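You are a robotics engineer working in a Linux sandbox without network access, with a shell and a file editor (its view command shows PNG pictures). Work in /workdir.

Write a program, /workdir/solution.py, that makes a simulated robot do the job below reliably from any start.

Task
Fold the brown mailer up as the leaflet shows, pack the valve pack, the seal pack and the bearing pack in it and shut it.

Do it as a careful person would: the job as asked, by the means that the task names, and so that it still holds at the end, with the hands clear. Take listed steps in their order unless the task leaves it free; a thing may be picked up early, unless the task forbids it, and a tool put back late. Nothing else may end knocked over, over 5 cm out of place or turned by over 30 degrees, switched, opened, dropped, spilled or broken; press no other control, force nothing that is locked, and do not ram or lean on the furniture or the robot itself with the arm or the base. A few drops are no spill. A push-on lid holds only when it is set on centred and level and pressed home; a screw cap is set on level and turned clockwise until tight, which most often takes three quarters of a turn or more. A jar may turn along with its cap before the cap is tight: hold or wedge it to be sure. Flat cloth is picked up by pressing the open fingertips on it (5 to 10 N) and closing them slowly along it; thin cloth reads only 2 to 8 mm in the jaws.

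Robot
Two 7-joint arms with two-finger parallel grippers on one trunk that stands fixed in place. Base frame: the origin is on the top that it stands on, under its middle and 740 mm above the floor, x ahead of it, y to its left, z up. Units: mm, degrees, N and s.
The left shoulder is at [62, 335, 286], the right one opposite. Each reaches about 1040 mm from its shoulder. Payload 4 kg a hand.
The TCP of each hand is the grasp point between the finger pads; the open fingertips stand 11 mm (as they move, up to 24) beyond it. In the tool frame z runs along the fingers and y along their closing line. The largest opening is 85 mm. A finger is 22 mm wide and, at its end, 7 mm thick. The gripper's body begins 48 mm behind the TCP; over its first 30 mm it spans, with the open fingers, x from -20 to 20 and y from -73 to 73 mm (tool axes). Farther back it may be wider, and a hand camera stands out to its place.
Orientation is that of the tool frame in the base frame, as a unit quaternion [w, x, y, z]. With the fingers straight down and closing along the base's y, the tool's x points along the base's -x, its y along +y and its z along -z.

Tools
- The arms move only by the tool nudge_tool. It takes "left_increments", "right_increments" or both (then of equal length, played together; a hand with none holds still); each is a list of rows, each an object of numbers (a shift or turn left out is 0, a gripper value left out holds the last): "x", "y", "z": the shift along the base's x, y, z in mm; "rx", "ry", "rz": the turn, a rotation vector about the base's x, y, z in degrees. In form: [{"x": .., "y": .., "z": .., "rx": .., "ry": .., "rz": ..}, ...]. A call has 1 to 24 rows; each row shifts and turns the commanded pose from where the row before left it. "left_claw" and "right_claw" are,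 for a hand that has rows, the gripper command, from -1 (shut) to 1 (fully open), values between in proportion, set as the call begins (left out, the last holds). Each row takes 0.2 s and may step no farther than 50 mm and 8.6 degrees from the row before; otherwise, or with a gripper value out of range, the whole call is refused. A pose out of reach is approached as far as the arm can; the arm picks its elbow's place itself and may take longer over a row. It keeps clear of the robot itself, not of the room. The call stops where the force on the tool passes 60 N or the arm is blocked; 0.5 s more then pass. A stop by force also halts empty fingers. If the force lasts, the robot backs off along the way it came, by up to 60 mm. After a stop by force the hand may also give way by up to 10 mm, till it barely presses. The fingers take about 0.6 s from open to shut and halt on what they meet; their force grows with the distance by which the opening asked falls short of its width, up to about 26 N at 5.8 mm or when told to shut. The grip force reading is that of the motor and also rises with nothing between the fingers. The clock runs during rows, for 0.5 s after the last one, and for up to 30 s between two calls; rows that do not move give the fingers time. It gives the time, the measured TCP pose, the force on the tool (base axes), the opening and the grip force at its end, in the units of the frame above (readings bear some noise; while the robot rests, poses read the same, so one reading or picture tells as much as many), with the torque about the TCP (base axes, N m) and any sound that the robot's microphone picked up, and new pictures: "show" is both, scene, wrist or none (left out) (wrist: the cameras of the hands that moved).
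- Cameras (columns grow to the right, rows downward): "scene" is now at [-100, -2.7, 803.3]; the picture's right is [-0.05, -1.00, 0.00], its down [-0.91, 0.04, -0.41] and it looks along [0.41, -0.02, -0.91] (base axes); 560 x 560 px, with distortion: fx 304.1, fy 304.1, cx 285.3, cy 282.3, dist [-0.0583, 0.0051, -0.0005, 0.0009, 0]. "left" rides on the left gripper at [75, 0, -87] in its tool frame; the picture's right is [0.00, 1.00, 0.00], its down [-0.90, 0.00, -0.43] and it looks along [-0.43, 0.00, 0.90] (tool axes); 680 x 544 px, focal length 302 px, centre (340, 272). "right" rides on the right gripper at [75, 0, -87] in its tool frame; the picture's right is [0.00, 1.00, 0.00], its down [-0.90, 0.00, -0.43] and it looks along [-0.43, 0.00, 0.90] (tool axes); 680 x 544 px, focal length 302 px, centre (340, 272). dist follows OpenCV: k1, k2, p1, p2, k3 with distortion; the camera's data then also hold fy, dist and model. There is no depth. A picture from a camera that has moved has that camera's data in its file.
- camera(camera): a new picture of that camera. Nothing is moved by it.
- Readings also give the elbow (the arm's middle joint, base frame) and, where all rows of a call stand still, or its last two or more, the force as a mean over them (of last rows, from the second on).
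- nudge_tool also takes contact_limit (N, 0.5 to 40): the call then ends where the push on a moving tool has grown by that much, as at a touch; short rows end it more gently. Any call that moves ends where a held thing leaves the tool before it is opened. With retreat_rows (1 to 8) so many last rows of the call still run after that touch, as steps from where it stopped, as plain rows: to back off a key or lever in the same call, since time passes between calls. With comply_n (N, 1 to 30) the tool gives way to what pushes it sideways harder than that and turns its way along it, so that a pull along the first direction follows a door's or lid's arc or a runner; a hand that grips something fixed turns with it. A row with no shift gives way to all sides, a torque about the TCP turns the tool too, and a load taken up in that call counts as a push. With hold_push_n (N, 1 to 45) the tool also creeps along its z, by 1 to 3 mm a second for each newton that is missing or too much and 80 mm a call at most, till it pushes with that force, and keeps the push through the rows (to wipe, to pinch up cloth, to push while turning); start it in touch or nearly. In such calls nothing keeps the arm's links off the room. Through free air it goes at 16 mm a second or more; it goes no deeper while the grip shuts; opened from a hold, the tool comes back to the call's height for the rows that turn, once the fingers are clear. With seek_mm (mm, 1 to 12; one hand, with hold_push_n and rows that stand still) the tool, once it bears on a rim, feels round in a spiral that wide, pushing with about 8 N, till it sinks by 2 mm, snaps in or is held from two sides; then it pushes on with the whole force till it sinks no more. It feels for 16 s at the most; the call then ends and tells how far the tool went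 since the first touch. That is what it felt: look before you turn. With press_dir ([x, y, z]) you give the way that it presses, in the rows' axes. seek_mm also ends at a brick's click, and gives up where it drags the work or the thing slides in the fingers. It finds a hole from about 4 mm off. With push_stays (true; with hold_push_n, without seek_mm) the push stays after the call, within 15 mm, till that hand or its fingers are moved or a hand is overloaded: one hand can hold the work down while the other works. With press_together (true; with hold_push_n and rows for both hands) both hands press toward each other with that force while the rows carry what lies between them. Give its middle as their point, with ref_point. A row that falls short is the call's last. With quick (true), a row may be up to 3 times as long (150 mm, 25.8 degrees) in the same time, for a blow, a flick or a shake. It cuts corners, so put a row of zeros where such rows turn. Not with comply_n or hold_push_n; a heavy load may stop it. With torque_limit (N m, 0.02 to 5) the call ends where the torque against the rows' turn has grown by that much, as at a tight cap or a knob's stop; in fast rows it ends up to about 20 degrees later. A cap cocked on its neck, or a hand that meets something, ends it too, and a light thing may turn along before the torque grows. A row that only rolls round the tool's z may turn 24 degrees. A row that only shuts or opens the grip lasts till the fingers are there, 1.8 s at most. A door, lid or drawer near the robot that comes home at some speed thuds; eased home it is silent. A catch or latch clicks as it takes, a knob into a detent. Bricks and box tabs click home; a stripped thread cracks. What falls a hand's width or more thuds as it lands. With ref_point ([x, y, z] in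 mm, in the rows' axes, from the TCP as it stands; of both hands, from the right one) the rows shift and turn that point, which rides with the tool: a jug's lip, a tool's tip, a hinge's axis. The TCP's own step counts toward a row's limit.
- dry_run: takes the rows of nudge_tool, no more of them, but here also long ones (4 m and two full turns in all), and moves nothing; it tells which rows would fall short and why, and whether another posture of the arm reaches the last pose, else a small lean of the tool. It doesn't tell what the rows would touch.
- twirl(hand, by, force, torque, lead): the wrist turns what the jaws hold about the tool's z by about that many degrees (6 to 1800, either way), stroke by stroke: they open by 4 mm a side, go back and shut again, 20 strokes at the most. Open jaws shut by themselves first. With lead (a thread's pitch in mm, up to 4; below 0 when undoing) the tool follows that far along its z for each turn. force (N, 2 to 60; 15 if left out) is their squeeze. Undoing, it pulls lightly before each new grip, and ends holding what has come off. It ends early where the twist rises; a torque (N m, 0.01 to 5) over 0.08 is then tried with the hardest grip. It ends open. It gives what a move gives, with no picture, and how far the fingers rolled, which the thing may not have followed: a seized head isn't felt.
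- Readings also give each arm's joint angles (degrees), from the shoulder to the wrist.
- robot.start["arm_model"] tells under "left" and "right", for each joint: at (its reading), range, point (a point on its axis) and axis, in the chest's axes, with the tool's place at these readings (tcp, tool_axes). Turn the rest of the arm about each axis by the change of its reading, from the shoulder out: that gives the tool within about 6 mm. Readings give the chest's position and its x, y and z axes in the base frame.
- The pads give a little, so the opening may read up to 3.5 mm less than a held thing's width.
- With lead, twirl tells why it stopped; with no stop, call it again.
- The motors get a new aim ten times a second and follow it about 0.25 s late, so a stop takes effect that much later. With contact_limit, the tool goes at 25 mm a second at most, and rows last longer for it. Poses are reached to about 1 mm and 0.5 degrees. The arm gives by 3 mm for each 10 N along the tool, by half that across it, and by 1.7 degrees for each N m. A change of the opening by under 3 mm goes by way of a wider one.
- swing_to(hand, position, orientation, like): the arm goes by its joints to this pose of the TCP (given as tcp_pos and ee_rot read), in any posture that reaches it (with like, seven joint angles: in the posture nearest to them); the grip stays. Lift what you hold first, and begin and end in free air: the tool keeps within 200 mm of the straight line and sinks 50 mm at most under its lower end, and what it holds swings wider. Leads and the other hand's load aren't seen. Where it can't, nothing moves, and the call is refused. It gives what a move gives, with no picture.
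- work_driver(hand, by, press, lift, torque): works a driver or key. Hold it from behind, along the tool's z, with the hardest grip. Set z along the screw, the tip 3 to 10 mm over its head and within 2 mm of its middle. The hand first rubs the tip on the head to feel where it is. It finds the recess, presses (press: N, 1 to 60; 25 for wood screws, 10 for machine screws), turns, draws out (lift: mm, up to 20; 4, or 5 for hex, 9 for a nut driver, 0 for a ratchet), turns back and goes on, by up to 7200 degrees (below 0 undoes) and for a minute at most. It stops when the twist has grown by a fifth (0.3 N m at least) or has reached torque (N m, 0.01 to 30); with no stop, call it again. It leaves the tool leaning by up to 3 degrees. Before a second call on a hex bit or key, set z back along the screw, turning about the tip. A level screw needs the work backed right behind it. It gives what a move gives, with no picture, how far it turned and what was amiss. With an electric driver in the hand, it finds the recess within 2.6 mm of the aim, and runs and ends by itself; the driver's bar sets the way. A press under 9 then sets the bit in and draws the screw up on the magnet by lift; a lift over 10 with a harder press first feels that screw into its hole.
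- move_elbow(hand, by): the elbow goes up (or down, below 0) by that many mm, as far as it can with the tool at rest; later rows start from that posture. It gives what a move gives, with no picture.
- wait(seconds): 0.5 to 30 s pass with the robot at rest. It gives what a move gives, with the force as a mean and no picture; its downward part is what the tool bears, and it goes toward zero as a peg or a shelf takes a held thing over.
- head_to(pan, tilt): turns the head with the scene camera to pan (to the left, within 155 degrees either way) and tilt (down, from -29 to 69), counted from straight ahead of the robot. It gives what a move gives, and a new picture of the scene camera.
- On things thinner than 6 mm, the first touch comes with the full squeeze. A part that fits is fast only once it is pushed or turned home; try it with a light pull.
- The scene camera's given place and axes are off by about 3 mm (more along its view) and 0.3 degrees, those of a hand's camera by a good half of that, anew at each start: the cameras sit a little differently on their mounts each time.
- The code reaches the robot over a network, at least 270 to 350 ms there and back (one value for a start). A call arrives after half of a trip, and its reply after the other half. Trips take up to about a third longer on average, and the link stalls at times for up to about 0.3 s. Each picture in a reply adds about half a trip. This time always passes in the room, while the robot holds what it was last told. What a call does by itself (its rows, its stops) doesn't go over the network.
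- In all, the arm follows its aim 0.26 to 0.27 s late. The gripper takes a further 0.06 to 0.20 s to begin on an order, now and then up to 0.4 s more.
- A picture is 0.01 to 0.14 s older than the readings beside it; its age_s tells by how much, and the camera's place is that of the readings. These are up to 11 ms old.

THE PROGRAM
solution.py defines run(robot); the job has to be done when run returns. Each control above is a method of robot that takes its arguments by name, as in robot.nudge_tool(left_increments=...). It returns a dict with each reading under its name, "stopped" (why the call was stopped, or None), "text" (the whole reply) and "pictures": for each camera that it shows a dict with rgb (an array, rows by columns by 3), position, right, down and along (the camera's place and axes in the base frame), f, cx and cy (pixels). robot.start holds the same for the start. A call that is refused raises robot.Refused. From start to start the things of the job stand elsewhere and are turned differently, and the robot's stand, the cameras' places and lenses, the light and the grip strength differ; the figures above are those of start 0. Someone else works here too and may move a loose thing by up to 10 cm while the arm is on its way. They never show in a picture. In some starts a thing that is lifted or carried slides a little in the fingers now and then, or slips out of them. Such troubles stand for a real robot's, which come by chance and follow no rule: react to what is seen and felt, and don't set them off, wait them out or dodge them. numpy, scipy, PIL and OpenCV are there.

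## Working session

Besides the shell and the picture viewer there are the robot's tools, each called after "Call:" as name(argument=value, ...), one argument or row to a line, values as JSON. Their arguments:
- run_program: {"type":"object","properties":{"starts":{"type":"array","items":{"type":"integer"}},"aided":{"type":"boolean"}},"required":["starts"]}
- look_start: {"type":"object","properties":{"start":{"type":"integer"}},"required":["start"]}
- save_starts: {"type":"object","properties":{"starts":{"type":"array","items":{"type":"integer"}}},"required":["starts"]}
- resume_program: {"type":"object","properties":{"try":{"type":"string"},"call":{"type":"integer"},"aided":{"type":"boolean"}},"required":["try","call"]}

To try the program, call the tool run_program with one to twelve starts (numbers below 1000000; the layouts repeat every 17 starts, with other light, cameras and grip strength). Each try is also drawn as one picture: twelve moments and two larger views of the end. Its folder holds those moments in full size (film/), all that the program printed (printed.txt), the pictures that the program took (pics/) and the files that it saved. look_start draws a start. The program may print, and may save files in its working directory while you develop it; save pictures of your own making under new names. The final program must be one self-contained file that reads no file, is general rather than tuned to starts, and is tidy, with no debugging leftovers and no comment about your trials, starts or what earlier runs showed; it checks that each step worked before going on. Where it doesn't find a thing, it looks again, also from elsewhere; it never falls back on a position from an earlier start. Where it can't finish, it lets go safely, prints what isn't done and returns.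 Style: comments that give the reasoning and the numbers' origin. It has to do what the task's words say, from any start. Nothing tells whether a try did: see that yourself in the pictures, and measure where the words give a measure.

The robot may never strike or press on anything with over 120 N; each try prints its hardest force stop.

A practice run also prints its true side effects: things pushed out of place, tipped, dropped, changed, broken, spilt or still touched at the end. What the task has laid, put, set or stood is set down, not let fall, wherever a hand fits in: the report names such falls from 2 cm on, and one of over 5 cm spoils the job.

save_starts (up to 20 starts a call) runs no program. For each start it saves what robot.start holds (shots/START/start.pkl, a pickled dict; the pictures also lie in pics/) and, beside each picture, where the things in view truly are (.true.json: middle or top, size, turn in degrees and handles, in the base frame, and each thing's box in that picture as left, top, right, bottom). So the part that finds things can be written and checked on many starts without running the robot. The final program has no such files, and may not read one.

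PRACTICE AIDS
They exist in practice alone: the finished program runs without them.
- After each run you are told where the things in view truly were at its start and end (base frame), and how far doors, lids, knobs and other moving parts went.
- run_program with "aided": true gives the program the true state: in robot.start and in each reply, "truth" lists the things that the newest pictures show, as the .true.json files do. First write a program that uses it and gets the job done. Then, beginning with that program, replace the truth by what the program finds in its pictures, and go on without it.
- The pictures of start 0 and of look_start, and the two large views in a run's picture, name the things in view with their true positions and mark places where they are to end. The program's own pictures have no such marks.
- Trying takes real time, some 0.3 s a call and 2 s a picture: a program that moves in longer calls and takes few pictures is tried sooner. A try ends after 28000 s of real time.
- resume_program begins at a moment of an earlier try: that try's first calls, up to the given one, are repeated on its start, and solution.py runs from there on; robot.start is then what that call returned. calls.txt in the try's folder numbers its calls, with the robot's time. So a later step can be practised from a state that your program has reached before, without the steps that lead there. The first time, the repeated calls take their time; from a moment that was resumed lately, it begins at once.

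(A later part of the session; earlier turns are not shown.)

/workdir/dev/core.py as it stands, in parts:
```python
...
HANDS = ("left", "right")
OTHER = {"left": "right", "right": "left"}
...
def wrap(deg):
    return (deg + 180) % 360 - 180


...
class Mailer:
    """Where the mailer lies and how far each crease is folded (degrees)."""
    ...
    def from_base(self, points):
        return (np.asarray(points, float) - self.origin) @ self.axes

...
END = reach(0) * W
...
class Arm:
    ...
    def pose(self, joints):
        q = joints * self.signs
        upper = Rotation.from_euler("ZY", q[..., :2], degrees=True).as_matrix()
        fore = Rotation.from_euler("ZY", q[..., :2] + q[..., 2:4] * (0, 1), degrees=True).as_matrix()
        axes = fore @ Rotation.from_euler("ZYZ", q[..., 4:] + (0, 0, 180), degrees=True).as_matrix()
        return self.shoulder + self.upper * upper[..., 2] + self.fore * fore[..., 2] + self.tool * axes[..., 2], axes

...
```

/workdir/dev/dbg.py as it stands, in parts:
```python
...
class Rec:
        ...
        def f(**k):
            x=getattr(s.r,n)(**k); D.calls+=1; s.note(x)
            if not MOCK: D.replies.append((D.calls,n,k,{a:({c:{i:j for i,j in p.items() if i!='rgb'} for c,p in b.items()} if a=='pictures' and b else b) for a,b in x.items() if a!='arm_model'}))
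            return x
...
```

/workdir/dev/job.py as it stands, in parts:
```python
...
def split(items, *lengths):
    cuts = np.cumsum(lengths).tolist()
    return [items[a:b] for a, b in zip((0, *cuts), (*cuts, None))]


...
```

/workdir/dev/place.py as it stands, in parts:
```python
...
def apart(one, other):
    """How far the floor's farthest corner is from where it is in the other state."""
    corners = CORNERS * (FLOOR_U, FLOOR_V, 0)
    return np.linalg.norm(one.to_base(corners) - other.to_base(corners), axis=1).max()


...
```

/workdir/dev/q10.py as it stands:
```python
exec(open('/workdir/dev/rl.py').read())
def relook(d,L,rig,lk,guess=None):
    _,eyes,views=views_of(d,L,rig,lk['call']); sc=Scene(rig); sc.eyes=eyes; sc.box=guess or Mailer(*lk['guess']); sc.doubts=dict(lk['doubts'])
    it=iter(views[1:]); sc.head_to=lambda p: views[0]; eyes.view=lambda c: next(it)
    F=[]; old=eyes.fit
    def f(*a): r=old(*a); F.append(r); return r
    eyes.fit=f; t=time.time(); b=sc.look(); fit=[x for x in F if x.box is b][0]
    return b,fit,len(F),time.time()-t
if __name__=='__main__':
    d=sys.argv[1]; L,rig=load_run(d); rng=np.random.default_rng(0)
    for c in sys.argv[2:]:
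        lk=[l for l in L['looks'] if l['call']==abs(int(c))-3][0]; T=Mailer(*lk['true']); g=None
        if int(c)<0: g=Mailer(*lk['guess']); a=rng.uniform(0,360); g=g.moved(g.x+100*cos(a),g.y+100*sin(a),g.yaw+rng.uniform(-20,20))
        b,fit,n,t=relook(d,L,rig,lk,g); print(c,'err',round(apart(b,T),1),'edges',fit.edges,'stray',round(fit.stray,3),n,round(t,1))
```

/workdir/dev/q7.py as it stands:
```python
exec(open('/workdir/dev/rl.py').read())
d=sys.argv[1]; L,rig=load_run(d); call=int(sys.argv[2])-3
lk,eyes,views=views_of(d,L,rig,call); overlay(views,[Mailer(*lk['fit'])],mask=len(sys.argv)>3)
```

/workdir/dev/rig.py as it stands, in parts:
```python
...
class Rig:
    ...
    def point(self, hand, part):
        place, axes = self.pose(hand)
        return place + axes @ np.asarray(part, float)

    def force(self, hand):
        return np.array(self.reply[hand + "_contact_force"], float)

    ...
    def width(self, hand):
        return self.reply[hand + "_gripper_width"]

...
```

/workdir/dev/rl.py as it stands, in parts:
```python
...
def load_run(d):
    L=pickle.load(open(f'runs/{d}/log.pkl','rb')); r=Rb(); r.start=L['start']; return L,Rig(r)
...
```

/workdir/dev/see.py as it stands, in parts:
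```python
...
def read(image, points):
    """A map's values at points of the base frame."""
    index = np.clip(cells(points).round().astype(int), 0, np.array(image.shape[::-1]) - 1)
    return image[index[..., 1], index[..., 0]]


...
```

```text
truly, at the end (base frame, mm): brown mailer middle [129.0, -105.0, 2.0], turned -153.0 degrees; valve pack middle [350.0, 461.0, 10.0], turned -157.0 degrees; brown mailer inside top [131.0, -109.0, 3.0], turned -153.0 degrees; seal pack middle [410.0, -372.0, 9.0], turned 173.0 degrees; bearing pack middle [250.0, -430.0, 9.0], turned 32.0 degrees; leaflet middle [572.0, -74.0, 133.0], turned -90.0 degrees; brown mailer left lid wing middle [325.0, -226.0, 2.0], turned to 0.0 degrees (shut 90.0, open 0.0); brown mailer left back ear middle [293.0, -131.0, 2.0], turned to 0.5 degrees (shut 90.0, open 0.0); brown mailer tuck flap middle [258.0, -362.0, 2.0], turned to 0.0 degrees (shut 90.0, open 0.0); brown mailer lid middle [216.0, -279.0, 2.0], turned to -0.0 degrees (shut 90.0, open 0.0); brown mailer left inner wall middle [316.0, -11.0, 2.0], turned to 0.0 degrees (shut 90.0, open 0.0); brown mailer left wall top middle [285.0, -27.0, 2.0], turned to -0.2 degrees (shut 90.0, open 0.0); brown mailer left outer wall middle [254.0, -42.0, 2.0], turned to 0.1 degrees (shut 90.0, open 0.0); brown mailer back wall middle [173.0, -193.0, 2.0], turned to 0.0 degrees (shut 90.0, open 0.0); brown mailer left front ear middle [206.0, 42.0, 2.0], turned to 0.1 degrees (shut 90.0, open 0.0)
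truly, parts that move: brown mailer left lid wing turns from 90 (shut) to 0 (open) degrees: 0 at the start, 0 to 0.1 on the way, 0 at the end; brown mailer tuck flap turns from 90 (shut) to 0 (open) degrees: -0 at the start, -0 to 0.1 on the way, 0 at the end; brown mailer lid turns from 90 (shut) to 0 (open) degrees: -0 at the start, -0 to -0 on the way, -0 at the end; brown mailer left back ear turns from 90 (shut) to 0 (open) degrees: 0 at the start, 0 to 0.7 on the way, 0.5 at the end; brown mailer back wall turns from 90 (shut) to 0 (open) degrees: -0 at the start, -0 to -0 on the way, 0 at the end; brown mailer left outer wall turns from 90 (shut) to 0 (open) degrees: 0 at the start, 0 to 0.1 on the way, 0.1 at the end; brown mailer left wall top turns from 90 (shut) to 0 (open) degrees: 0 at the start, -0.2 to 0 on the way, -0.2 at the end; brown mailer left inner wall turns from 90 (shut) to 0 (open) degrees: 0 at the start, 0 to 0.1 on the way, 0 at the end
Stopped: the long walls do not come up. Not done: raise the front and back walls; fold the ears in; raise the outer walls; roll the inner walls into their slots; pack the three packs; fold the lid's wings and tuck flap; shut the lid.
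prise_front !!(no edge was felt)@212 prise_front !!(no edge was felt)@233 prise_front !!(no edge was felt)@255 prise_front !!(no edge was felt)@276 [282 779s] cpu 663

start 9: the program ran to its end; ended at 754 s after 376 calls; force stops 0; side effects: none; picture: runs/050_start9/film.png
truly, at the start (base frame, mm): brown mailer middle [157.0, -6.0, 2.0], turned 109.0 degrees; valve pack middle [289.0, -363.0, 10.0], turned 142.0 degrees; brown mailer inside top [153.0, -7.0, 3.0], turned 109.0 degrees; seal pack middle [184.0, -382.0, 9.0], turned 93.0 degrees; bearing pack middle [291.0, 244.0, 9.0], turned -39.0 degrees; brown mailer front wall middle [249.0, 27.0, 2.0], turned to 0.0 degrees (shut 90.0, open 0.0); brown mailer left front ear middle [293.0, -101.0, 2.0], turned to -0.0 degrees (shut 90.0, open 0.0); brown mailer right front ear middle [203.0, 153.0, 2.0], turned to -0.0 degrees (shut 90.0, open 0.0); brown mailer left outer wall middle [203.0, -138.0, 2.0], turned to 0.0 degrees (shut 90.0, open 0.0); brown mailer left wall top middle [215.0, -171.0, 2.0], turned to 0.0 degrees (shut 90.0, open 0.0); brown mailer left inner wall middle [226.0, -203.0, 2.0], turned to 0.0 degrees (shut 90.0, open 0.0); brown mailer right outer wall middle [110.0, 126.0, 2.0], turned to 0.0 degrees (shut 90.0, open 0.0)
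truly, at the end (base frame, mm): brown mailer middle [620.0, 141.0, -655.0], turned 107.0 degrees; valve pack middle [289.0, -363.0, 10.0], turned 142.0 degrees; seal pack middle [184.0, -382.0, 9.0], turned 93.0 degrees; bearing pack middle [263.0, 331.0, 9.0], turned -37.0 degrees
truly, parts that move: brown mailer front wall turns from 90 (shut) to 0 (open) degrees: 0 at the start, -37.9 to 138 on the way, 92.1 at the end; brown mailer left front ear turns from 90 (shut) to 0 (open) degrees: -0 at the start, -6.4 to 144.1 on the way, 82.1 at the end; brown mailer right front ear turns from 90 (shut) to 0 (open) degrees: -0 at the start, -6.4 to 143.1 on the way, 74.9 at the end; brown mailer left outer wall turns from 90 (shut) to 0 (open) degrees: 0 at the start, -1.7 to 97.1 on the way, 38.6 at the end; brown mailer left wall top turns from 90 (shut) to 0 (open) degrees: 0 at the start, -1.2 to 12.2 on the way, -1 at the end; brown mailer left inner wall turns from 90 (shut) to 0 (open) degrees: 0 at the start, 0 to 97.9 on the way, 36.1 at the end; brown mailer right outer wall turns from 90 (shut) to 0 (open) degrees: 0 at the start, -1.7 to 96.7 on the way, -0 at the end; brown mailer back wall turns from 90 (shut) to 0 (open) degrees: -0 at the start, -0.1 to 137.2 on the way, 22.6 at the end
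Stopped: an inner wall does not stay in its slots. Not done: roll the inner walls into their slots; pack the three packs; fold the lid's wings and tuck flap; shut the lid.
bend_outer_lifting_-1 bend_outer_lifting_-1 roll_1 !!(the long walls were not drawn upright)@313 roll_1 roll_1 roll_1 !!(the arms find no way to work together)@372 [376 754s] cpu 186

start 10: the program ran to its end; ended at 922 s after 407 calls; force stops 1, the hardest at 60 N; side effects: none; picture: runs/050_start10/film.png
truly, at the start (base frame, mm): brown mailer middle [185.0, -153.0, 2.0], turned -85.0 degrees; valve pack middle [43.0, 184.0, 10.0], turned -47.0 degrees; brown mailer inside top [189.0, -153.0, 3.0], turned -85.0 degrees; seal pack middle [245.0, 156.0, 9.0], turned 175.0 degrees; bearing pack middle [254.0, -447.0, 9.0], turned -15.0 degrees; brown mailer left lid wing middle [370.0, -16.0, 2.0], turned to 0.0 degrees (shut 90.0, open 0.0); brown mailer lid middle [379.0, -136.0, 2.0], turned to -0.0 degrees (shut 90.0, open 0.0); brown mailer left back ear middle [270.0, -11.0, 2.0], turned to 0.0 degrees (shut 90.0, open 0.0); brown mailer tuck flap middle [472.0, -128.0, 2.0], turned to -0.0 degrees (shut 90.0, open 0.0); brown mailer back wall middle [283.0, -145.0, 2.0], turned to -0.0 degrees (shut 90.0, open 0.0); brown mailer left outer wall middle [173.0, -14.0, 2.0], turned to 0.0 degrees (shut 90.0, open 0.0); brown mailer right lid wing middle [391.0, -256.0, 2.0], turned to 0.0 degrees (shut 90.0, open 0.0); leaflet middle [602.0, -231.0, 133.0], turned -93.0 degrees; brown mailer left wall top middle [170.0, 21.0, 2.0], turned to 0.0 degrees (shut 90.0, open 0.0); brown mailer left inner wall middle [167.0, 55.0, 2.0], turned to 0.0 degrees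 (shut 90.0, open 0.0); brown mailer right back ear middle [294.0, -279.0, 2.0], turned to 0.0 degrees (shut 90.0, open 0.0)
truly, at the end (base frame, mm): brown mailer middle [306.0, -12.0, 2.0], turned 78.0 degrees; valve pack middle [381.0, 362.0, 10.0], turned 6.0 degrees; brown mailer inside top [302.0, -11.0, 3.0], turned 78.0 degrees; seal pack middle [510.0, 269.0, 9.0], turned 172.0 degrees; bearing pack middle [254.0, -447.0, 9.0], turned -15.0 degrees; leaflet middle [602.0, -231.0, 133.0], turned -93.0 degrees; brown mailer right inner wall middle [341.0, 148.0, 47.0], turned to 84.6 degrees (shut 90.0, open 0.0); brown mailer right lid wing middle [240.0, 126.0, 128.0], turned to -1.1 degrees (shut 90.0, open 0.0); brown mailer left inner wall middle [270.0, -180.0, 72.0], turned to 44.4 degrees (shut 90.0, open 0.0); brown mailer left front ear middle [329.0, -138.0, 38.0], turned to 64.2 degrees (shut 90.0, open 0.0); brown mailer right front ear middle [376.0, 87.0, 39.0], turned to 76.1 degrees (shut 90.0, open 0.0); brown mailer right wall top middle [343.0, 157.0, 17.0], turned to 16.1 degrees (shut 90.0, open 0.0); brown mailer left wall top middle [271.0, -171.0, 40.0], turned to -0.3 degrees (shut 90.0, open 0.0); brown mailer right outer wall middle [336.0, 124.0, 8.0], turned to 12.2 degrees (shut 90.0, open 0.0); brown mailer right back ear middle [287.0, 107.0, 37.0], turned to 75.6 degrees (shut 90.0, open 0.0); brown mailer left lid wing middle [189.0, -110.0, 128.0], turned to -0.5 degrees (shut 90.0, open 0.0)
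truly, parts that move: brown mailer left lid wing turns from 90 (shut) to 0 (open) degrees: 0 at the start, -0.6 to 0.6 on the way, -0.5 at the end; brown mailer lid turns from 90 (shut) to 0 (open) degrees: -0 at the start, -3.9 to 3.8 on the way, -3.9 at the end; brown mailer left back ear turns from 90 (shut) to 0 (open) degrees: 0 at the start, -0.6 to 149.4 on the way, 79.4 at the end; brown mailer tuck flap turns from 90 (shut) to 0 (open) degrees: -0 at the start, -0 to 0.1 on the way, 0.1 at the end; brown mailer back wall turns from 90 (shut) to 0 (open) degrees: -0 at the start, -0.1 to 137.3 on the way, 91.3 at the end; brown mailer left outer wall turns from 90 (shut) to 0 (open) degrees: 0 at the start, -1.6 to 96 on the way, 35 at the end; brown mailer right lid wing turns from 90 (shut) to 0 (open) degrees: 0 at the start, -1.6 to 0.2 on the way, -1.1 at the end; brown mailer left wall top turns from 90 (shut) to 0 (open) degrees: 0 at the start, -1.5 to 8.3 on the way, -0.3 at the end
Stopped: an inner wall does not stay in its slots. Not done: roll the inner walls into their slots; pack the three packs; fold the lid's wings and tuck flap; shut the lid.
prise_i+ bend_outer_lifting_1 prise_i- bend_outer_lifting_-1 roll_1 roll_1 roll_1 roll_1 [407 921s] cpu 252

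start 12: the program ran to its end; ended at 657 s after 330 calls; force stops 0; side effects: none; picture: runs/050_start12/film.png
truly, at the start (base frame, mm): brown mailer middle [265.0, -62.0, 2.0], turned 105.0 degrees; valve pack middle [279.0, -392.0, 10.0], turned 102.0 degrees; brown mailer inside top [262.0, -63.0, 3.0], turned 105.0 degrees; seal pack middle [171.0, -310.0, 9.0], turned 112.0 degrees; bearing pack middle [71.0, 183.0, 9.0], turned 96.0 degrees; brown mailer left inner wall middle [320.0, -264.0, 2.0], turned to 0.0 degrees (shut 90.0, open 0.0); brown mailer front wall middle [360.0, -36.0, 2.0], turned to 0.0 degrees (shut 90.0, open 0.0); brown mailer left front ear middle [394.0, -167.0, 2.0], turned to -0.0 degrees (shut 90.0, open 0.0); brown mailer left wall top middle [311.0, -231.0, 2.0], turned to 0.0 degrees (shut 90.0, open 0.0); brown mailer left outer wall middle [302.0, -197.0, 2.0], turned to 0.0 degrees (shut 90.0, open 0.0); brown mailer right front ear middle [324.0, 93.0, 2.0], turned to -0.0 degrees (shut 90.0, open 0.0); brown mailer left back ear middle [207.0, -217.0, 2.0], turned to 0.0 degrees (shut 90.0, open 0.0)
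truly, at the end (base frame, mm): brown mailer middle [335.0, -43.0, 2.0], turned 88.0 degrees; valve pack middle [279.0, -392.0, 10.0], turned 102.0 degrees; brown mailer inside top [331.0, -43.0, 3.0], turned 88.0 degrees; seal pack middle [171.0, -310.0, 9.0], turned 112.0 degrees; bearing pack middle [71.0, 183.0, 9.0], turned 96.0 degrees; brown mailer left inner wall middle [330.0, -212.0, 74.0], turned to 42.9 degrees (shut 90.0, open 0.0); brown mailer left front ear middle [377.0, -156.0, 38.0], turned to 76.4 degrees (shut 90.0, open 0.0); brown mailer left lid wing middle [239.0, -161.0, 129.0], turned to 0.1 degrees (shut 90.0, open 0.0); brown mailer left wall top middle [330.0, -204.0, 42.0], turned to -0.5 degrees (shut 90.0, open 0.0); brown mailer right inner wall middle [340.0, 125.0, 48.0], turned to 75.2 degrees (shut 90.0, open 0.0); brown mailer left outer wall middle [331.0, -176.0, 21.0], turned to 37.1 degrees (shut 90.0, open 0.0); brown mailer right lid wing middle [246.0, 80.0, 128.0], turned to -1.3 degrees (shut 90.0, open 0.0); brown mailer right front ear middle [384.0, 68.0, 38.0], turned to 75.4 degrees (shut 90.0, open 0.0); brown mailer right wall top middle [340.0, 130.0, 16.0], turned to 17.5 degrees (shut 90.0, open 0.0); brown mailer tuck flap middle [225.0, -40.0, 218.0], turned to 0.0 degrees (shut 90.0, open 0.0); brown mailer left back ear middle [288.0, -151.0, 37.0], turned to 80.6 degrees (shut 90.0, open 0.0)
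truly, parts that move: brown mailer left inner wall turns from 90 (shut) to 0 (open) degrees: 0 at the start, 0 to 104.1 on the way, 42.9 at the end; brown mailer front wall turns from 90 (shut) to 0 (open) degrees: 0 at the start, -39 to 135.6 on the way, 90.6 at the end; brown mailer left front ear turns from 90 (shut) to 0 (open) degrees: -0 at the start, -2.4 to 144.9 on the way, 76.4 at the end; brown mailer left wall top turns from 90 (shut) to 0 (open) degrees: 0 at the start, -1.4 to 9.8 on the way, -0.5 at the end; brown mailer left outer wall turns from 90 (shut) to 0 (open) degrees: 0 at the start, -2 to 96.2 on the way, 37.1 at the end; brown mailer right front ear turns from 90 (shut) to 0 (open) degrees: -0 at the start, -2.4 to 143.1 on the way, 75.4 at the end; brown mailer left back ear turns from 90 (shut) to 0 (open) degrees: 0 at the start, -0.7 to 151.8 on the way, 80.6 at the end; brown mailer right inner wall turns from 90 (shut) to 0 (open) degrees: 0 at the start, 0 to 139.7 on the way, 75.2 at the end
Stopped: an inner wall does not stay in its slots. Not done: roll the inner walls into their slots; pack the three packs; fold the lid's wings and tuck flap; shut the lid.
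bend_outer_lifting_1 prise_i- bend_outer_lifting_-1 roll_1 !!(the long walls were not drawn upright)@237 roll_1 roll_1 roll_1 [330 657s] cpu 155

start 16: the program ran to its end; ended at 700 s after 354 calls; force stops 1, the hardest at 60 N; side effects: none; picture: runs/050_start16/film.png
truly, at the start (base frame, mm): brown mailer middle [249.0, -282.0, 2.0], turned 110.0 degrees; valve pack middle [200.0, -694.0, 10.0], turned 46.0 degrees; brown mailer inside top [245.0, -284.0, 3.0], turned 110.0 degrees; seal pack middle [29.0, -637.0, 9.0], turned 75.0 degrees; bearing pack middle [257.0, 51.0, 9.0], turned 77.0 degrees; brown mailer left inner wall middle [322.0, -478.0, 2.0], turned to 0.0 degrees (shut 90.0, open 0.0); brown mailer left wall top middle [310.0, -446.0, 2.0], turned to 0.0 degrees (shut 90.0, open 0.0); brown mailer left outer wall middle [298.0, -413.0, 2.0], turned to 0.0 degrees (shut 90.0, open 0.0); brown mailer right front ear middle [293.0, -122.0, 2.0], turned to -0.0 degrees (shut 90.0, open 0.0); brown mailer left front ear middle [387.0, -375.0, 2.0], turned to -0.0 degrees (shut 90.0, open 0.0); brown mailer left back ear middle [205.0, -442.0, 2.0], turned to 0.0 degrees (shut 90.0, open 0.0); brown mailer right wall top middle [188.0, -118.0, 2.0], turned to 0.0 degrees (shut 90.0, open 0.0); brown mailer right inner wall middle [176.0, -86.0, 2.0], turned to 0.0 degrees (shut 90.0, open 0.0); brown mailer right outer wall middle [200.0, -151.0, 2.0], turned to 0.0 degrees (shut 90.0, open 0.0); brown mailer front wall middle [341.0, -248.0, 2.0], turned to 0.0 degrees (shut 90.0, open 0.0); brown mailer left lid wing middle [107.0, -463.0, 2.0], turned to 0.0 degrees (shut 90.0, open 0.0)
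truly, at the end (base frame, mm): brown mailer middle [334.0, -65.0, 2.0], turned 88.0 degrees; valve pack middle [200.0, -694.0, 10.0], turned 46.0 degrees; brown mailer inside top [330.0, -65.0, 3.0], turned 88.0 degrees; seal pack middle [29.0, -637.0, 9.0], turned 75.0 degrees; bearing pack middle [316.0, -596.0, 9.0], turned -46.0 degrees; brown mailer left inner wall middle [327.0, -231.0, 76.0], turned to 45.9 degrees (shut 90.0, open 0.0); brown mailer left front ear middle [374.0, -179.0, 38.0], turned to 76.3 degrees (shut 90.0, open 0.0); brown mailer left lid wing middle [237.0, -182.0, 129.0], turned to -0.5 degrees (shut 90.0, open 0.0); brown mailer left wall top middle [327.0, -226.0, 43.0], turned to -0.1 degrees (shut 90.0, open 0.0); brown mailer right inner wall middle [340.0, 102.0, 48.0], turned to 77.3 degrees (shut 90.0, open 0.0); brown mailer left outer wall middle [328.0, -198.0, 21.0], turned to 38.4 degrees (shut 90.0, open 0.0); brown mailer tuck flap middle [224.0, -61.0, 218.0], turned to 0.0 degrees (shut 90.0, open 0.0); brown mailer left back ear middle [286.0, -174.0, 37.0], turned to 79.8 degrees (shut 90.0, open 0.0); brown mailer right lid wing middle [246.0, 59.0, 129.0], turned to -1.2 degrees (shut 90.0, open 0.0); brown mailer front wall middle [407.0, -68.0, 32.0], turned to 76.7 degrees (shut 90.0, open 0.0); brown mailer right wall top middle [341.0, 107.0, 17.0], turned to 16.7 degrees (shut 90.0, open 0.0)
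truly, parts that move: brown mailer left inner wall turns from 90 (shut) to 0 (open) degrees: 0 at the start, 0 to 102.1 on the way, 45.9 at the end; brown mailer left wall top turns from 90 (shut) to 0 (open) degrees: 0 at the start, -1.6 to 9.9 on the way, -0.1 at the end; brown mailer left outer wall turns from 90 (shut) to 0 (open) degrees: 0 at the start, -1.9 to 95.6 on the way, 38.4 at the end; brown mailer right front ear turns from 90 (shut) to 0 (open) degrees: -0 at the start, -6 to 143.1 on the way, 75.5 at the end; brown mailer left front ear turns from 90 (shut) to 0 (open) degrees: -0 at the start, -6 to 143.1 on the way, 76.3 at the end; brown mailer left back ear turns from 90 (shut) to 0 (open) degrees: 0 at the start, -0.6 to 150.1 on the way, 79.8 at the end; brown mailer right wall top turns from 90 (shut) to 0 (open) degrees: 0 at the start, -1.7 to 71.2 on the way, 16.7 at the end; brown mailer right inner wall turns from 90 (shut) to 0 (open) degrees: 0 at the start, 0 to 139.7 on the way, 77.3 at the end
Stopped: an inner wall does not stay in its slots. Not done: roll the inner walls into their slots; pack the three packs; fold the lid's wings and tuck flap; shut the lid.
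bend_outer_lifting_1 prise_i- bend_outer_lifting_-1 roll_1 roll_1 !!(stopped in row 7 (left hand): the force on the too)@290 roll_1 roll_1 [354 700s] cpu 163
```

```bash
cd /workdir
for n in 3 4 12; do echo == $n; awk '/^roll 1/{c++} c==1' runs/050_start$n/log.txt | awk '/^roll -1/{exit} 1' | cut -c1-175 | grep -v elbow; done
```

```text
== 3
roll 1 [232 488s]
    [233 492s] l[46. 22. 10.] F[-0.   0.8 -0.1] w0.0
    [234 497s] l[203.  -2. 180.] F[ 0.1  0.5 -0.1] w44.1 r[-111.    6.   81.] F[ 0.8 -0.6  0.1] w81.7
    [235 499s] l[211. -10.  80.] F[ 0.7 -0.6 -0.6] w44.1
  way[236 501s] 23 left lean(45,-8,-v)@[209.  -8.  77.] hold lean(-0,-0,+u)@[-89.   0.  48.]
  look[239 502s] (345,-3,89) shift 3 edges 393 stray 0.033 n1 cpu 1.0 front=71 o+=44 o-=49~3 i-=54~4 | err 6.0 i-:54/48 be-:81/77 o+:44/48
    [240 506s] l[211.  -7.  78.] F[0.5 0.5 0.5] w44.1 r[-112.    2.   82.] F[-0.4 -0.8 -0.5] w81.7
  way[240 506s] 30 left lean(45,-8,-v)@[209.  -8.  77.] hold lean(-0,-0,+u)@[-89.   0.  48.]
  look[243 507s] (345,-1,90) shift 2 edges 401 stray 0.029 n1 cpu 0.8 i-=54~3 | err 3.8 i-:54/48 be-:81/77
    [244 510s] r[-113.    2.   66.] F[-0.9 -0.   5.7] w82.9
    [245 512s] r[-104.    3.   62.] F[-0.5  0.8  5.1] w60.3
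    [246 513s] r[-95.   2.  56.] F[ 0.4 -1.1  4.5] w43.0
    [247 515s] r[-89.   0.  53.] F[ 0.6 -0.1  5.6] w42.4
    [248 518s] r[-89.   0.  48.] F[-0.2 -0.2  7. ] w38.5
  look[251 519s] (344,4,89) shift 5 edges 367 stray 0.048 n1 cpu 1.5 front=91 back=87 fe-=112~4 be-=112~4 o-=45 | err 2.7 i-:52/48 fe-:112/93 be-:112/93
    [252 524s] l[95. -7. 56.] F[ 1.7 -3.   2.4] w44.5
    [253 527s] l[89. 15. 27.] F[ 0.2 -1.3  2.5] w44.0
    [254 528s] l[94. 15. 23.] F[-2.2  0.4  3.1] w30.7
    [255 529s] l[98. 14. 21.] F[-3.6 -0.4  2.3] w19.9
    [256 531s] l[103.  14.  18.] F[-3.7 -0.9  6.4] w9.4
    [257 533s] l[103.  14.  18.] F[-0.   1.8 43.3] w9.4
    [258 536s] l[104.  13.  14.] F[ 1.6  4.5 45. ] w9.4
    [259 538s] l[103.  11.  10.] F[ 2.4  6.2 41.8] w10.3 heard: click, click
    [260 540s] l[108.   2.  81.] F[ 0.1 -0.1  0.6] w25.2
  look[263 541s] (343,2,89) shift 3 edges 212 stray 0.061 n1 cpu 0.6 back=91 fe+=90 be+=90 o+=91 t+=90 i+=90 fe-=100~3 be-=100~3 i-=51~3 | err 0.8 fe-:100/93 be-:100/93
== 4
roll 1 [210 433s]
    [211 436s] l[70. -9. 14.] F[0.  1.  0.5] w0.0
    [212 441s] l[212.  -7. 145.] F[-0.1 -0.4  0.3] w43.6 r[-115.    4.   83.] F[ 0.4 -0.1 -0.2] w81.6
    [214 446s] l[213.  -9.  78.] F[-0.1  1.1 -0.6] w44.0
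  way[214 446s] 24 left lean(45,-8,-v)@[209.  -8.  77.] hold lean(-0,-0,-u)@[-89.   0.  48.]
  look[217 447s] (347,1,90) shift 0 edges 345 stray 0.061 n3 cpu 6.3 front=71 i+=51 o-=47 i-=48 | err 2.6 back:65/71
    [218 456s] r[-113.    3.   66.] F[-0.4  0.1  7. ] w82.9
    [219 458s] r[-104.    1.   60.] F[-0.3  0.5  5.3] w59.7
    [220 459s] r[-95.  -0.  56.] F[-0.3  0.6  6.4] w43.1
    [221 460s] r[-90.  -1.  52.] F[-1.   0.1  7. ] w36.5
    [222 462s] r[-90.  -1.  50.] F[-1.2 -0.3 11.4] w38.3
  look[225 464s] (347,2,90) shift 2 edges 440 stray 0.070 n3 cpu 7.3 front=92 back=91 o+=40 fe-=112~4 be-=112~4 | err 3.9 fe-:112/102 be-:112/102
    [226 475s] l[94. -8. 56.] F[2.3 0.8 4. ] w44.7
    [227 477s] l[89. 15. 28.] F[-0.6 -0.5  0.7] w44.0
    [228 479s] l[93. 14. 25.] F[-2.9  0.5  3.8] w30.8
    [229 480s] l[99. 14. 22.] F[-3.4  0.7  3.3] w21.1
    [230 483s] l[105.  14.  19.] F[-0.9  1.   7.3] w9.9
    [231 486s] l[105.  13.  15.] F[ 5.4  4.3 43.6] w9.4
    [232 488s] l[105.  12.  14.] F[ 5.4  4.2 44.8] w9.4
    [233 491s] l[104.   6.  11.] F[ 5.8 -0.9 44.7] w10.4
    [234 494s] l[104.   6.  11.] F[ 4.3 -0.7 45.3] w9.3
    [235 496s] l[104.   6.  11.] F[ 4.8 -1.1 45.6] w9.3
    [236 498s] l[103.   4.  11.] F[ 4.1 -3.8 44.1] w10.8
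    [237 500s] l[108.  -4.  86.] F[1.  0.6 0.3] w49.6
    [238 501s] r[-90.  -1.  56.] F[-1.3  0.4 -0.8] w37.9 stopped in row 1 (right hand): the held thing left the tool; the commanded pose is now the measured one
  look[241 503s] (346,3,90) shift 2 edges 279 stray 0.048 n2 cpu 3.0 front=79 back=78 fe+=78~4 be+=78~4 o+=50 t+=48~6 i+=65~6 fe-=79~4 be-=82~4 | err 2.5 t+:48/38 i+:65/74
== 12
roll 1 [215 444s]
    [216 447s] l[46. 21. 11.] F[-0.6 -0.5 -0.1] w0.0
    [217 452s] l[205.  -1. 180.] F[ 0.1  0.2 -1. ] w44.8 r[-114.    5.   83.] F[0.  0.5 0.6] w82.6
    [219 455s] l[211.  -8.  78.] F[ 0.6 -0.9 -0.1] w44.8
  way[220 457s] 23 left lean(45,-8,-v)@[209.  -8.  77.] hold lean(-0,-0,+u)@[-89.   0.  48.]
  look[223 458s] (345,-12,91) shift 9 edges 425 stray 0.029 n1 cpu 1.0 o+=42 o-=52~3 i-=60 | err 8.6 i-:60/43 o-:52/47 o+:42/46
    [224 462s] l[210.  -8.  79.] F[-0.1 -0.8 -0.2] w44.8 r[-115.    2.   82.] F[0.5 0.8 0. ] w82.6
  way[224 462s] 27 left lean(45,-8,-v)@[209.  -8.  77.] hold lean(10,-0,+u)@[-90.   0.  48.]
  look[227 464s] (345,-12,91) shift 1 edges 530 stray 0.030 n1 cpu 0.6 o-=46 i-=54 | err 8.8 i-:54/43 o+:41/46
    [228 467s] r[-115.    3.   67.] F[0.1 0.7 5.9] w84.0
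    [229 469s] r[-106.    3.   60.] F[-0.6  1.1  3.9] w61.8
    [230 470s] r[-96.   1.  54.] F[-1.   0.5  3.4] w46.9
    [231 471s] r[-91.   0.  50.] F[-0.9  0.4  5.9] w38.2
    [232 473s] r[-89.  -1.  47.] F[ 0.9 -0.9  7.8] w39.2
  look[235 475s] (344,-2,92) shift 11 edges 362 stray 0.026 n2 cpu 2.0 front=92 back=75 fe-=112~4 be-=114~3 i-=51~3 | err 1.5 i-:51/43 fe-:112/96 fe+:78/88 be-:114/110
    [236 480s] l[201. -21. 159.] F[0.6 0.6 0. ] w50.8
    [237 481s] r[-100.    2.   54.] F[0.4 0.4 0.6] w50.6
  !! Slip the long walls were not drawn upright [237 481s]
  look[240 482s] (343,1,91) shift 4 edges 316 stray 0.027 n2 cpu 3.2 front=76 back=73 fe+=77~3 be+=37 o+=42 t+=-16~9 i+=64~8 fe-=78~4 be-=78~4 i-=47 | err 0.6 i-:47/43 be-:78/
```

```bash
cd /workdir; cat > dev/q12.py <<'E'
exec(open('/workdir/dev/rl.py').read())
np.set_printoptions(precision=1,suppress=True,linewidth=220)
for d in sys.argv[1:]:
    L,rig=load_run(d); R={c:(n,k,x) for c,n,k,x in L['replies']}
    starts=[c for c,(n,k,x) in R.items() if k.get('hold_push_n')==45 and R[c-1][1].get('hold_push_n')!=45]
    for c in starts:
        lk=[l for l in L['looks'] if l['call']<c][-1]; nx=[l for l in L['looks'] if l['call']>c][0]; T=Mailer(*lk['true']); F=Mailer(*lk['fit']); f=T.folds
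        h=[q for q in HANDS if q+'_increments' in R[c][1]][0]; seq=[]; e=c
        while R[e][1].get('hold_push_n')==45: e+=1
        rig.reply=R[c-1][2]; s=int(np.sign(T.from_base(rig.pose(h)[0])[0]))
        for i in range(c-1,min(e,c+3)):
            rig.reply=R[i][2]; seq.append(f"{T.from_base(rig.point(h,END)).round(1)}{(rig.force(h)@T.axes).round()}w{rig.width(h)}")
        ck=sum(R[i][2]['text'].count('click') for i in range(c,e))
        print(d[:3]+d[9:],c,s,'OK' if ck>1 else 'no',e-c,f"f{f['front']:.1f} b{f['back']:.1f} e{f['front ear',s]:.0f},{f['back ear',s]:.0f} H{rig.force(OTHER[h])[2]:.0f} err{T.from_base(F.origin)[:2]}",*seq)
E
python3 dev/q12.py 049_start4 050_start{3,4,12,0,1,9,10,16} | sed 's/  */ /g; s/\[ /[/g; s/\. / /g; s/\.\]/]/g'
```

```text
0494 240 1 OK 2 f88.6 b92.0 e77,79 H6 err[-0.4 0.1] [104.6 14.8 19.4][-1 0 7]w11.2 [105.2 12.6 15 ][7 3 44]w9.4 [105 5.6 8 ][6 -4 43]w9.4
0494 265 -1 OK 2 f84.2 b88.3 e81,100 H38 err[1.5 0.1] [-105.1 5.3 19.9][-6 -4 10]w9.4 [-105.2 5.3 16.3][-8 0 44]w9.2 [-105.3 3.8 12.7][-9 2 44]w9.2
0503 257 1 OK 3 f89.2 b90.4 e78,78 H9 err[1.8 -0.5] [105.1 14.5 18.3][-4 -1 6]w9.4 [105.1 14.6 17.9][-0 2 43]w9.4 [105.4 13.5 14.5][2 5 45]w9.4 [104.7 11.5 10.6][2 6 42]w10.3
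0503 287 -1 OK 2 f91.2 b89.2 e88,100 H34 err[-0.8 0.5] [-105.3 15.1 18.5][-3 -0 7]w9.0 [-105.3 15.2 18 ][-6 4 43]w9.0 [-105.2 13.7 12.9][-7 5 46]w9.7
0504 231 1 no 6 f92.0 b92.0 e78,78 H9 err[3.4 -1.2] [108 13.1 19.3][-1 1 7]w9.9 [108.2 11.7 15 ][5 4 44]w9.4 [108.1 11.5 14.6][5 4 45]w9.4 [107.3 5.3 11.6][6 -1 45]w10.4
0504 259 1 no 6 f92.0 b92.0 e78,78 H0 err[2.4 -1 ] [96.5 11 33.4][-13 6 41]w15.8 [97.3 11 33.1][-12 6 44]w15.8 [97.6 10.8 33.1][-11 6 46]w15.8 [97.9 10.6 33.2][-11 5 43]w15.8
0504 291 1 no 6 f91.9 b91.9 e78,78 H5 err[2.8 -1.3] [108.1 12 17.2][-1 0 6]w3.5 [108.4 11.6 13.6][5 8 45]w3.5 [106.1 8.6 8.9][2 3 44]w7.5 [106.1 8.5 8.8][3 4 44]w7.7
0504 327 1 no 6 f92.0 b92.0 e78,83 H9 err[2.9 -1 ] [104.1 11.2 23.3][-3 -0 19]w21.6 [103.4 11.1 9.1][0 4 46]w5.7 [103 10.4 8.7][-1 4 43]w5.7 [102.8 9.8 8.6][-1 1 46]w8.6
05012 258 1 no 7 f92.0 b92.0 e77,37 H10 err[-0.7 0.3] [100.8 14.6 21.1][3 -2 -1]w12.3 [101.5 14.3 16.7][9 4 44]w11.2 [101.3 13.1 14.1][9 4 44]w11.8 [101.3 12.3 13.9][2 1 3]w11.9
05012 287 1 no 6 f92.0 b92.0 e77,37 H-0 err[0.1 -0.3] [97 13.6 33.2][-10 4 38]w19.9 [96.9 13.6 33.1][-9 7 46]w19.9 [97.1 13.5 33.1][-8 6 46]w19.9 [97.1 13.5 33.1][-8 6 43]w19.9
05012 319 1 no 6 f90.6 b91.3 e3,37 H11 err[0.3 0.1] [105.8 11.7 17.9][4 1 6]w2.8 [105.8 11.3 8.8][9 4 44]w3.2 [101.8 11.2 9.1][2 4 45]w8.4 [101.5 11.2 9 ][2 3 46]w9.7
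0500 250 1 no 6 f92.0 b90.7 e78,71 H1 err[0.2 0.3] [103.4 16.7 11.9][-0 -0 -1]w0.3 [103.6 18.1 6.7][6 6 45]w0.3 [100.8 17.7 6.5][2 4 44]w5.7 [101.1 17.8 6.5][2 5 45]w7.9
0500 282 1 no 6 f91.2 b90.6 e78,77 H10 err[1.1 -0.8] [104 11.3 19 ][1 0 5]w2.9 [104.4 10.2 9.1][9 4 46]w2.9 [102.9 9 8.9][7 1 46]w4.9 [101.3 7.5 8.9][3 -2 46]w9.3
0500 310 1 no 6 f91.3 b89.8 e6,10 H11 err[0.9 -1 ] [105.8 12.5 19.7][-1 1 2]w2.9 [105.5 11.2 9 ][5 4 44]w2.9 [104.4 9.9 8.7][6 3 46]w3.8 [103.6 9.9 8.7][4 3 46]w8.1
0500 338 1 no 6 f89.7 b91.7 e6,3 H10 err[1.9 -0.8] [103.4 11.1 18.4][2 1 10]w2.8 [103 10 8.8][10 4 46]w2.8 [102 9.1 9.1][7 3 46]w4.3 [100.4 9 8.7][4 3 44]w7.6
0501 266 1 no 6 f92.0 b91.8 e78,78 H11 err[-1.4 -0.8] [101.5 12.8 18.2][-2 0 10]w10.3 [102.1 12.8 17.4][4 3 44]w9.2 [101.8 11.7 14.5][5 5 46]w9.5 [101.5 9.6 12.5][4 6 45]w10.5
0501 294 1 no 6 f92.0 b92.0 e78,78 H0 err[-11.3 -0.7] [91.2 12 21.1][-2 0 12]w3.3 [92.6 11.8 14.8][12 8 45]w3.3 [85.5 11.1 10.9][-3 6 46]w7.0 [86.9 11.3 10.7][0 6 44]w10.5
0501 330 1 no 6 f92.0 b91.9 e78,78 H8 err[1.3 -1.1] [104.8 14.2 26.9][3 6 24]w0.0 [104.3 14 26.2][7 9 47]w0.0 [100.3 14.4 26 ][-2 9 45]w5.9 [99.5 14.3 25.6][-3 8 46]w10.2
0501 358 1 no 6 f91.8 b92.0 e6,66 H12 err[-2 -0] [101.8 13.8 20.6][3 0 11]w0.0 [100.7 13.2 19.4][10 6 45]w0.0 [97.5 12.9 19.7][3 4 47]w6.2 [95.8 12.8 19.4][1 4 47]w10.0
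0509 334 1 no 6 f91.3 b92.0 e39,26 H10 err[-2.9 1.4] [100.5 15.9 20 ][-2 3 11]w11.1 [100.9 15.2 17.2][3 6 45]w9.6 [101.5 7.8 10 ][2 -5 40]w9.6 [99.7 2.9 6.1][2 -10 44]w12.5
0509 362 1 no 6 f90.4 b92.0 e38,26 H11 err[-0.9 1.6] [100.8 13.2 24.1][-1 3 20]w84.6 [100.4 5.4 18.9][6 -4 43]w84.8 [100.4 2.8 15.6][4 -6 43]w84.8 [100.3 -11.7 -23.2][4 -25 43]w78.8
05010 304 1 no 6 f92.0 b92.0 e78,78 H10 err[4.6 0.6] [106.7 13.4 20.3][-7 2 14]w9.3 [106.7 13.2 19.6][-2 3 44]w9.3 [107.1 11.9 14.8][-0 3 45]w9.5 [106.8 9.4 12.5][0 5 44]w9.8
05010 336 1 no 6 f92.0 b92.0 e78,78 H0 err[1.1 0.8] [95 12.4 34.2][-14 5 42]w17.7 [95 12.4 34.2][-12 5 43]w17.7 [95 12.4 34.2][-11 6 46]w17.7 [95.1 12.4 34.2][-11 5 45]w17.7
05010 368 1 no 6 f91.1 b91.5 e78,77 H4 err[2.8 0.3] [109.4 12.9 19 ][2 -1 7]w3.1 [109.4 12.9 18.9][8 6 45]w3.1 [106.1 9.2 8.9][2 4 45]w6.5 [106.2 9.3 8.7][3 4 44]w10.6
05010 396 1 no 6 f90.5 b91.3 e14,81 H3 err[-1.6 0.8] [103.5 13.4 17.7][3 -0 7]w2.9 [103.3 13.4 17.6][7 5 43]w2.9 [101.5 11.3 10.7][2 0 2]w4.7 [100.1 10.4 8.8][5 9 46]w9.6
05016 264 1 no 6 f92.0 b91.9 e78,81 H12 err[-0.3 -0.4] [103.4 14.6 18.9][0 1 8]w9.7 [103.8 14.6 18 ][5 6 47]w9.5 [103.7 12 13.7][5 5 43]w9.8 [103 11.2 12.7][5 7 45]w10.9
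05016 311 1 no 6 f91.4 b92.0 e78,81 H0 err[1.2 -0.3] [96.9 14.4 34.1][-12 5 42]w18.6 [96.9 14.3 34 ][-10 6 46]w18.6 [97.1 14.3 34 ][-10 5 45]w18.6 [97.2 14.2 34 ][-10 5 45]w18.6
05016 343 1 no 6 f91.6 b91.7 e4,80 H10 err[-0.7 -0.3] [105.9 12.6 15.5][2 -0 1]w2.7 [105.7 12.6 14.9][8 5 44]w2.7 [102.1 10.4 8.9][3 2 46]w7.3 [101.4 10.4 9 ][1 2 45]w9.5
```

```bash
cd /workdir; sed -i "s/overlay(views,\[Mailer(\*lk\['fit'\])\]/overlay(views,[Mailer(*lk['fit'])]+[Mailer(*lk['true'])]*(len(sys.argv)<4)/" dev/q7.py; python3 dev/q7.py 050_start12 223; grep -h "look" runs/050_start*/log.txt | grep -o "err [0-9.]*" | awk '{e=$2; b=(e<2)?0:(e<3)?1:(e<5)?2:(e<8)?3:4; h[b]++} END{for(i=0;i<5;i++) print i,h[i]}'
```

```text
0 229
1 164
2 57
3 4
4 55
```

View /workdir/pics/m.png

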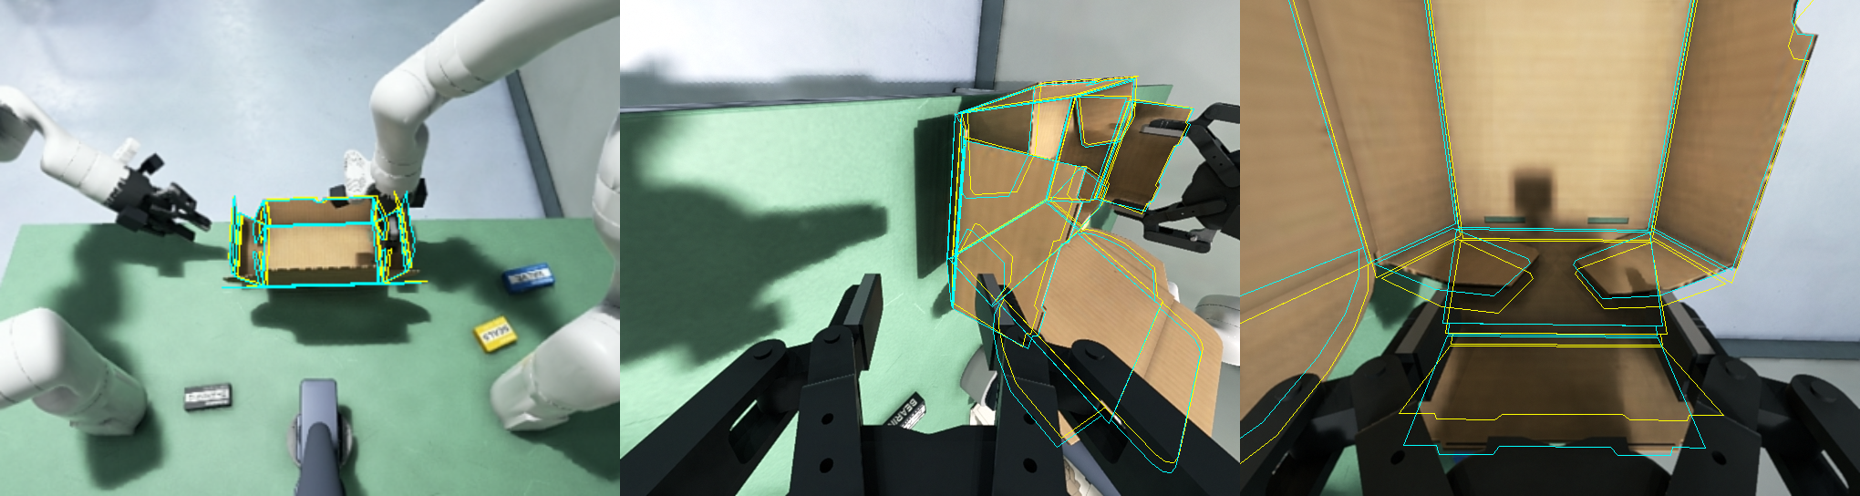

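```bash
cd /workdir; cat > dev/q13.py <<'E'
exec(open('/workdir/dev/q10.py').read().split("if __name__")[0])
np.set_printoptions(precision=1,suppress=True,linewidth=220)
for d in sys.argv[2:]:
    L,rig=load_run(d); first=min([c for c,n,k,x in L['replies'] if k.get('hold_push_n')==45] or [999]); prev=None
    if d.endswith('t3') or d.startswith('049'): first=999
    for lk in L['looks']:
        T,F,G=(Mailer(*lk[k]) for k in ('true','fit','guess'))
        if lk['call']<first and lk['floor'] and apart(T,F)>float(sys.argv[1]):
            b,fit,n,t=relook(d,L,rig,lk)
            print(d[9:],lk['call']+3,'err',T.from_base(F.origin)[:2],round(wrap(F.yaw-T.yaw),1),'guess',T.from_base(G.origin)[:2],'moved',prev and round(apart(prev,T),1),'now',round(apart(b,T),1),'sp',np.array([fit.spread[k] for k in('x','y','yaw')]),fit.edges,round(fit.stray,3))
        prev=T
E
python3 dev/q13.py 3.6 050_start{3,4,12,0,1,9,10,16,5} | sed 's/  */ /g; s/\[ /[/g'
```

```text
3 199 err [-2.1 -0.8] -0.9 guess [-1.1 -0.4] moved 0.0 now 4.0 sp [0.5 0.5 0.1] 443 0.04
3 204 err [-2.2 -0.6] -0.9 guess [-2.1 -0.8] moved 0.0 now 3.9 sp [0.5 0.5 0.1] 470 0.038
3 232 err [-2.2 -0.4] -0.8 guess [-0.2 0.4] moved 2.9 now 3.6 sp [0.4 0.6 0.1] 420 0.043
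3 239 err [-5. -0.9] -0.6 guess [-2.2 -0.4] moved 0.0 now 6.0 sp [0.5 0.9 0.1] 393 0.033
3 243 err [-2.7 -1. ] -0.5 guess [-5. -0.9] moved 0.0 now 3.8 sp [0.5 0.7 0.1] 401 0.029
3 385 err [-2. 2.5] -0.6 guess [-2.1 1.8] moved 1.0 now 4.4 sp [0.4 0.4 0.1] 379 0.086
4 225 err [3.4 -1.2] 0.2 guess [2.1 -1.3] moved 0.0 now 3.9 sp [0.3 0.4 0.1] 440 0.07
12 223 err [-8. -1.5] 0.3 guess [1. -1.3] moved 0.0 now 8.6 sp [0.4 1.1 0.1] 425 0.029
12 227 err [-8.4 -1.4] 0.2 guess [-8. -1.5] moved 0.0 now 8.8 sp [0.4 0.6 0.1] 530 0.03
0 202 err [2.1 -1.7] 0.4 guess [0.5 -1.2] moved 1.0 now 3.6 sp [0.5 0.9 0.1] 531 0.024
0 228 err [-13.4 -0.1] 0.3 guess [1.4 -0.9] moved 0.0 now 13.8 sp [0.5 0.7 0.1] 509 0.029
0 232 err [-5.1 -0.8] 0.5 guess [-13.4 -0.1] moved 0.0 now 6.0 sp [0.4 0.6 0.1] 553 0.025
0 236 err [-10.2 -0.6] 0.2 guess [-5.1 -0.8] moved 0.0 now 10.5 sp [0.4 0.6 0.1] 525 0.025
1 91 err [0.4 -3. ] 0.6 guess [0.8 0. ] moved 1.0 now 4.2 sp [0.4 0.4 0.1] 330 0.043
1 208 err [1.3 -2.1] -0.5 guess [1.2 -1.1] moved 1.0 now 3.6 sp [0.6 0.8 0.2] 248 0.052
1 248 err [-12.5 -1.4] -0.4 guess [0. -1.5] moved 0.0 now 13.2 sp [0.5 1. 0.2] 208 0.045
1 252 err [-7.6 -1.8] -0.2 guess [-12.5 -1.4] moved 0.0 now 8.1 sp [0.5 0.6 0.1] 319 0.042
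9 200 err [-3.1 -0.3] 0.4 guess [-1.6 -1.2] moved 1.0 now 3.7 sp [0.5 1.6 0.1] 302 0.042
9 245 err [4. 1.] 0.2 guess [2.3 0.8] moved 1.0 now 4.5 sp [0.4 0.7 0.2] 214 0.034
9 249 err [3.2 1.7] 0.5 guess [3.9 2. ] moved 1.0 now 4.7 sp [0.5 0.6 0.2] 285 0.036
9 261 err [3. 1.8] -0.1 guess [2.2 1.5] moved 1.0 now 3.6 sp [0.4 0.6 0.2] 271 0.037
9 265 err [3.6 1.7] -0.1 guess [4. 1.8] moved 1.0 now 4.1 sp [0.5 0.6 0.2] 289 0.04
9 284 err [2.9 1.7] -0.3 guess [1.4 1.7] moved 0.0 now 3.9 sp [0.4 0.6 0.1] 335 0.054
9 289 err [2.6 1.5] -0.3 guess [2.9 1.7] moved 0.0 now 3.6 sp [0.4 0.6 0.2] 302 0.055
10 298 err [4.6 0.6] -0.6 guess [1.2 0.7] moved 0.0 now 5.5 sp [0.4 0.6 0.1] 351 0.059
5 195 err [23.5 0.6] -0.7 guess [-0.9 0.3] moved 4.4 now 24.4 sp [0.6 2. 0.1] 478 0.054
5 200 err [23.6 2. ] 0.3 guess [23.5 1.1] moved 2.2 now 24.0 sp [0.8 3.1 0.1] 317 0.024
5 204 err [23.9 2. ] 0.1 guess [23.6 2. ] moved 0.0 now 24.1 sp [0.4 1.2 0.2] 202 0.023
5 209 err [21.4 2. ] 0.0 guess [23.9 2. ] moved 0.0 now 21.6 sp [0.8 2.9 0.2] 123 0.023
5 214 err [20.1 2. ] 0.4 guess [21.4 2. ] moved 0.0 now 20.8 sp [0.7 2.7 0.2] 205 0.037
5 219 err [3.6 1.2] 0.3 guess [20.1 2. ] moved 0.0 now 4.3 sp [0.5 1.4 0.1] 181 0.015
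```

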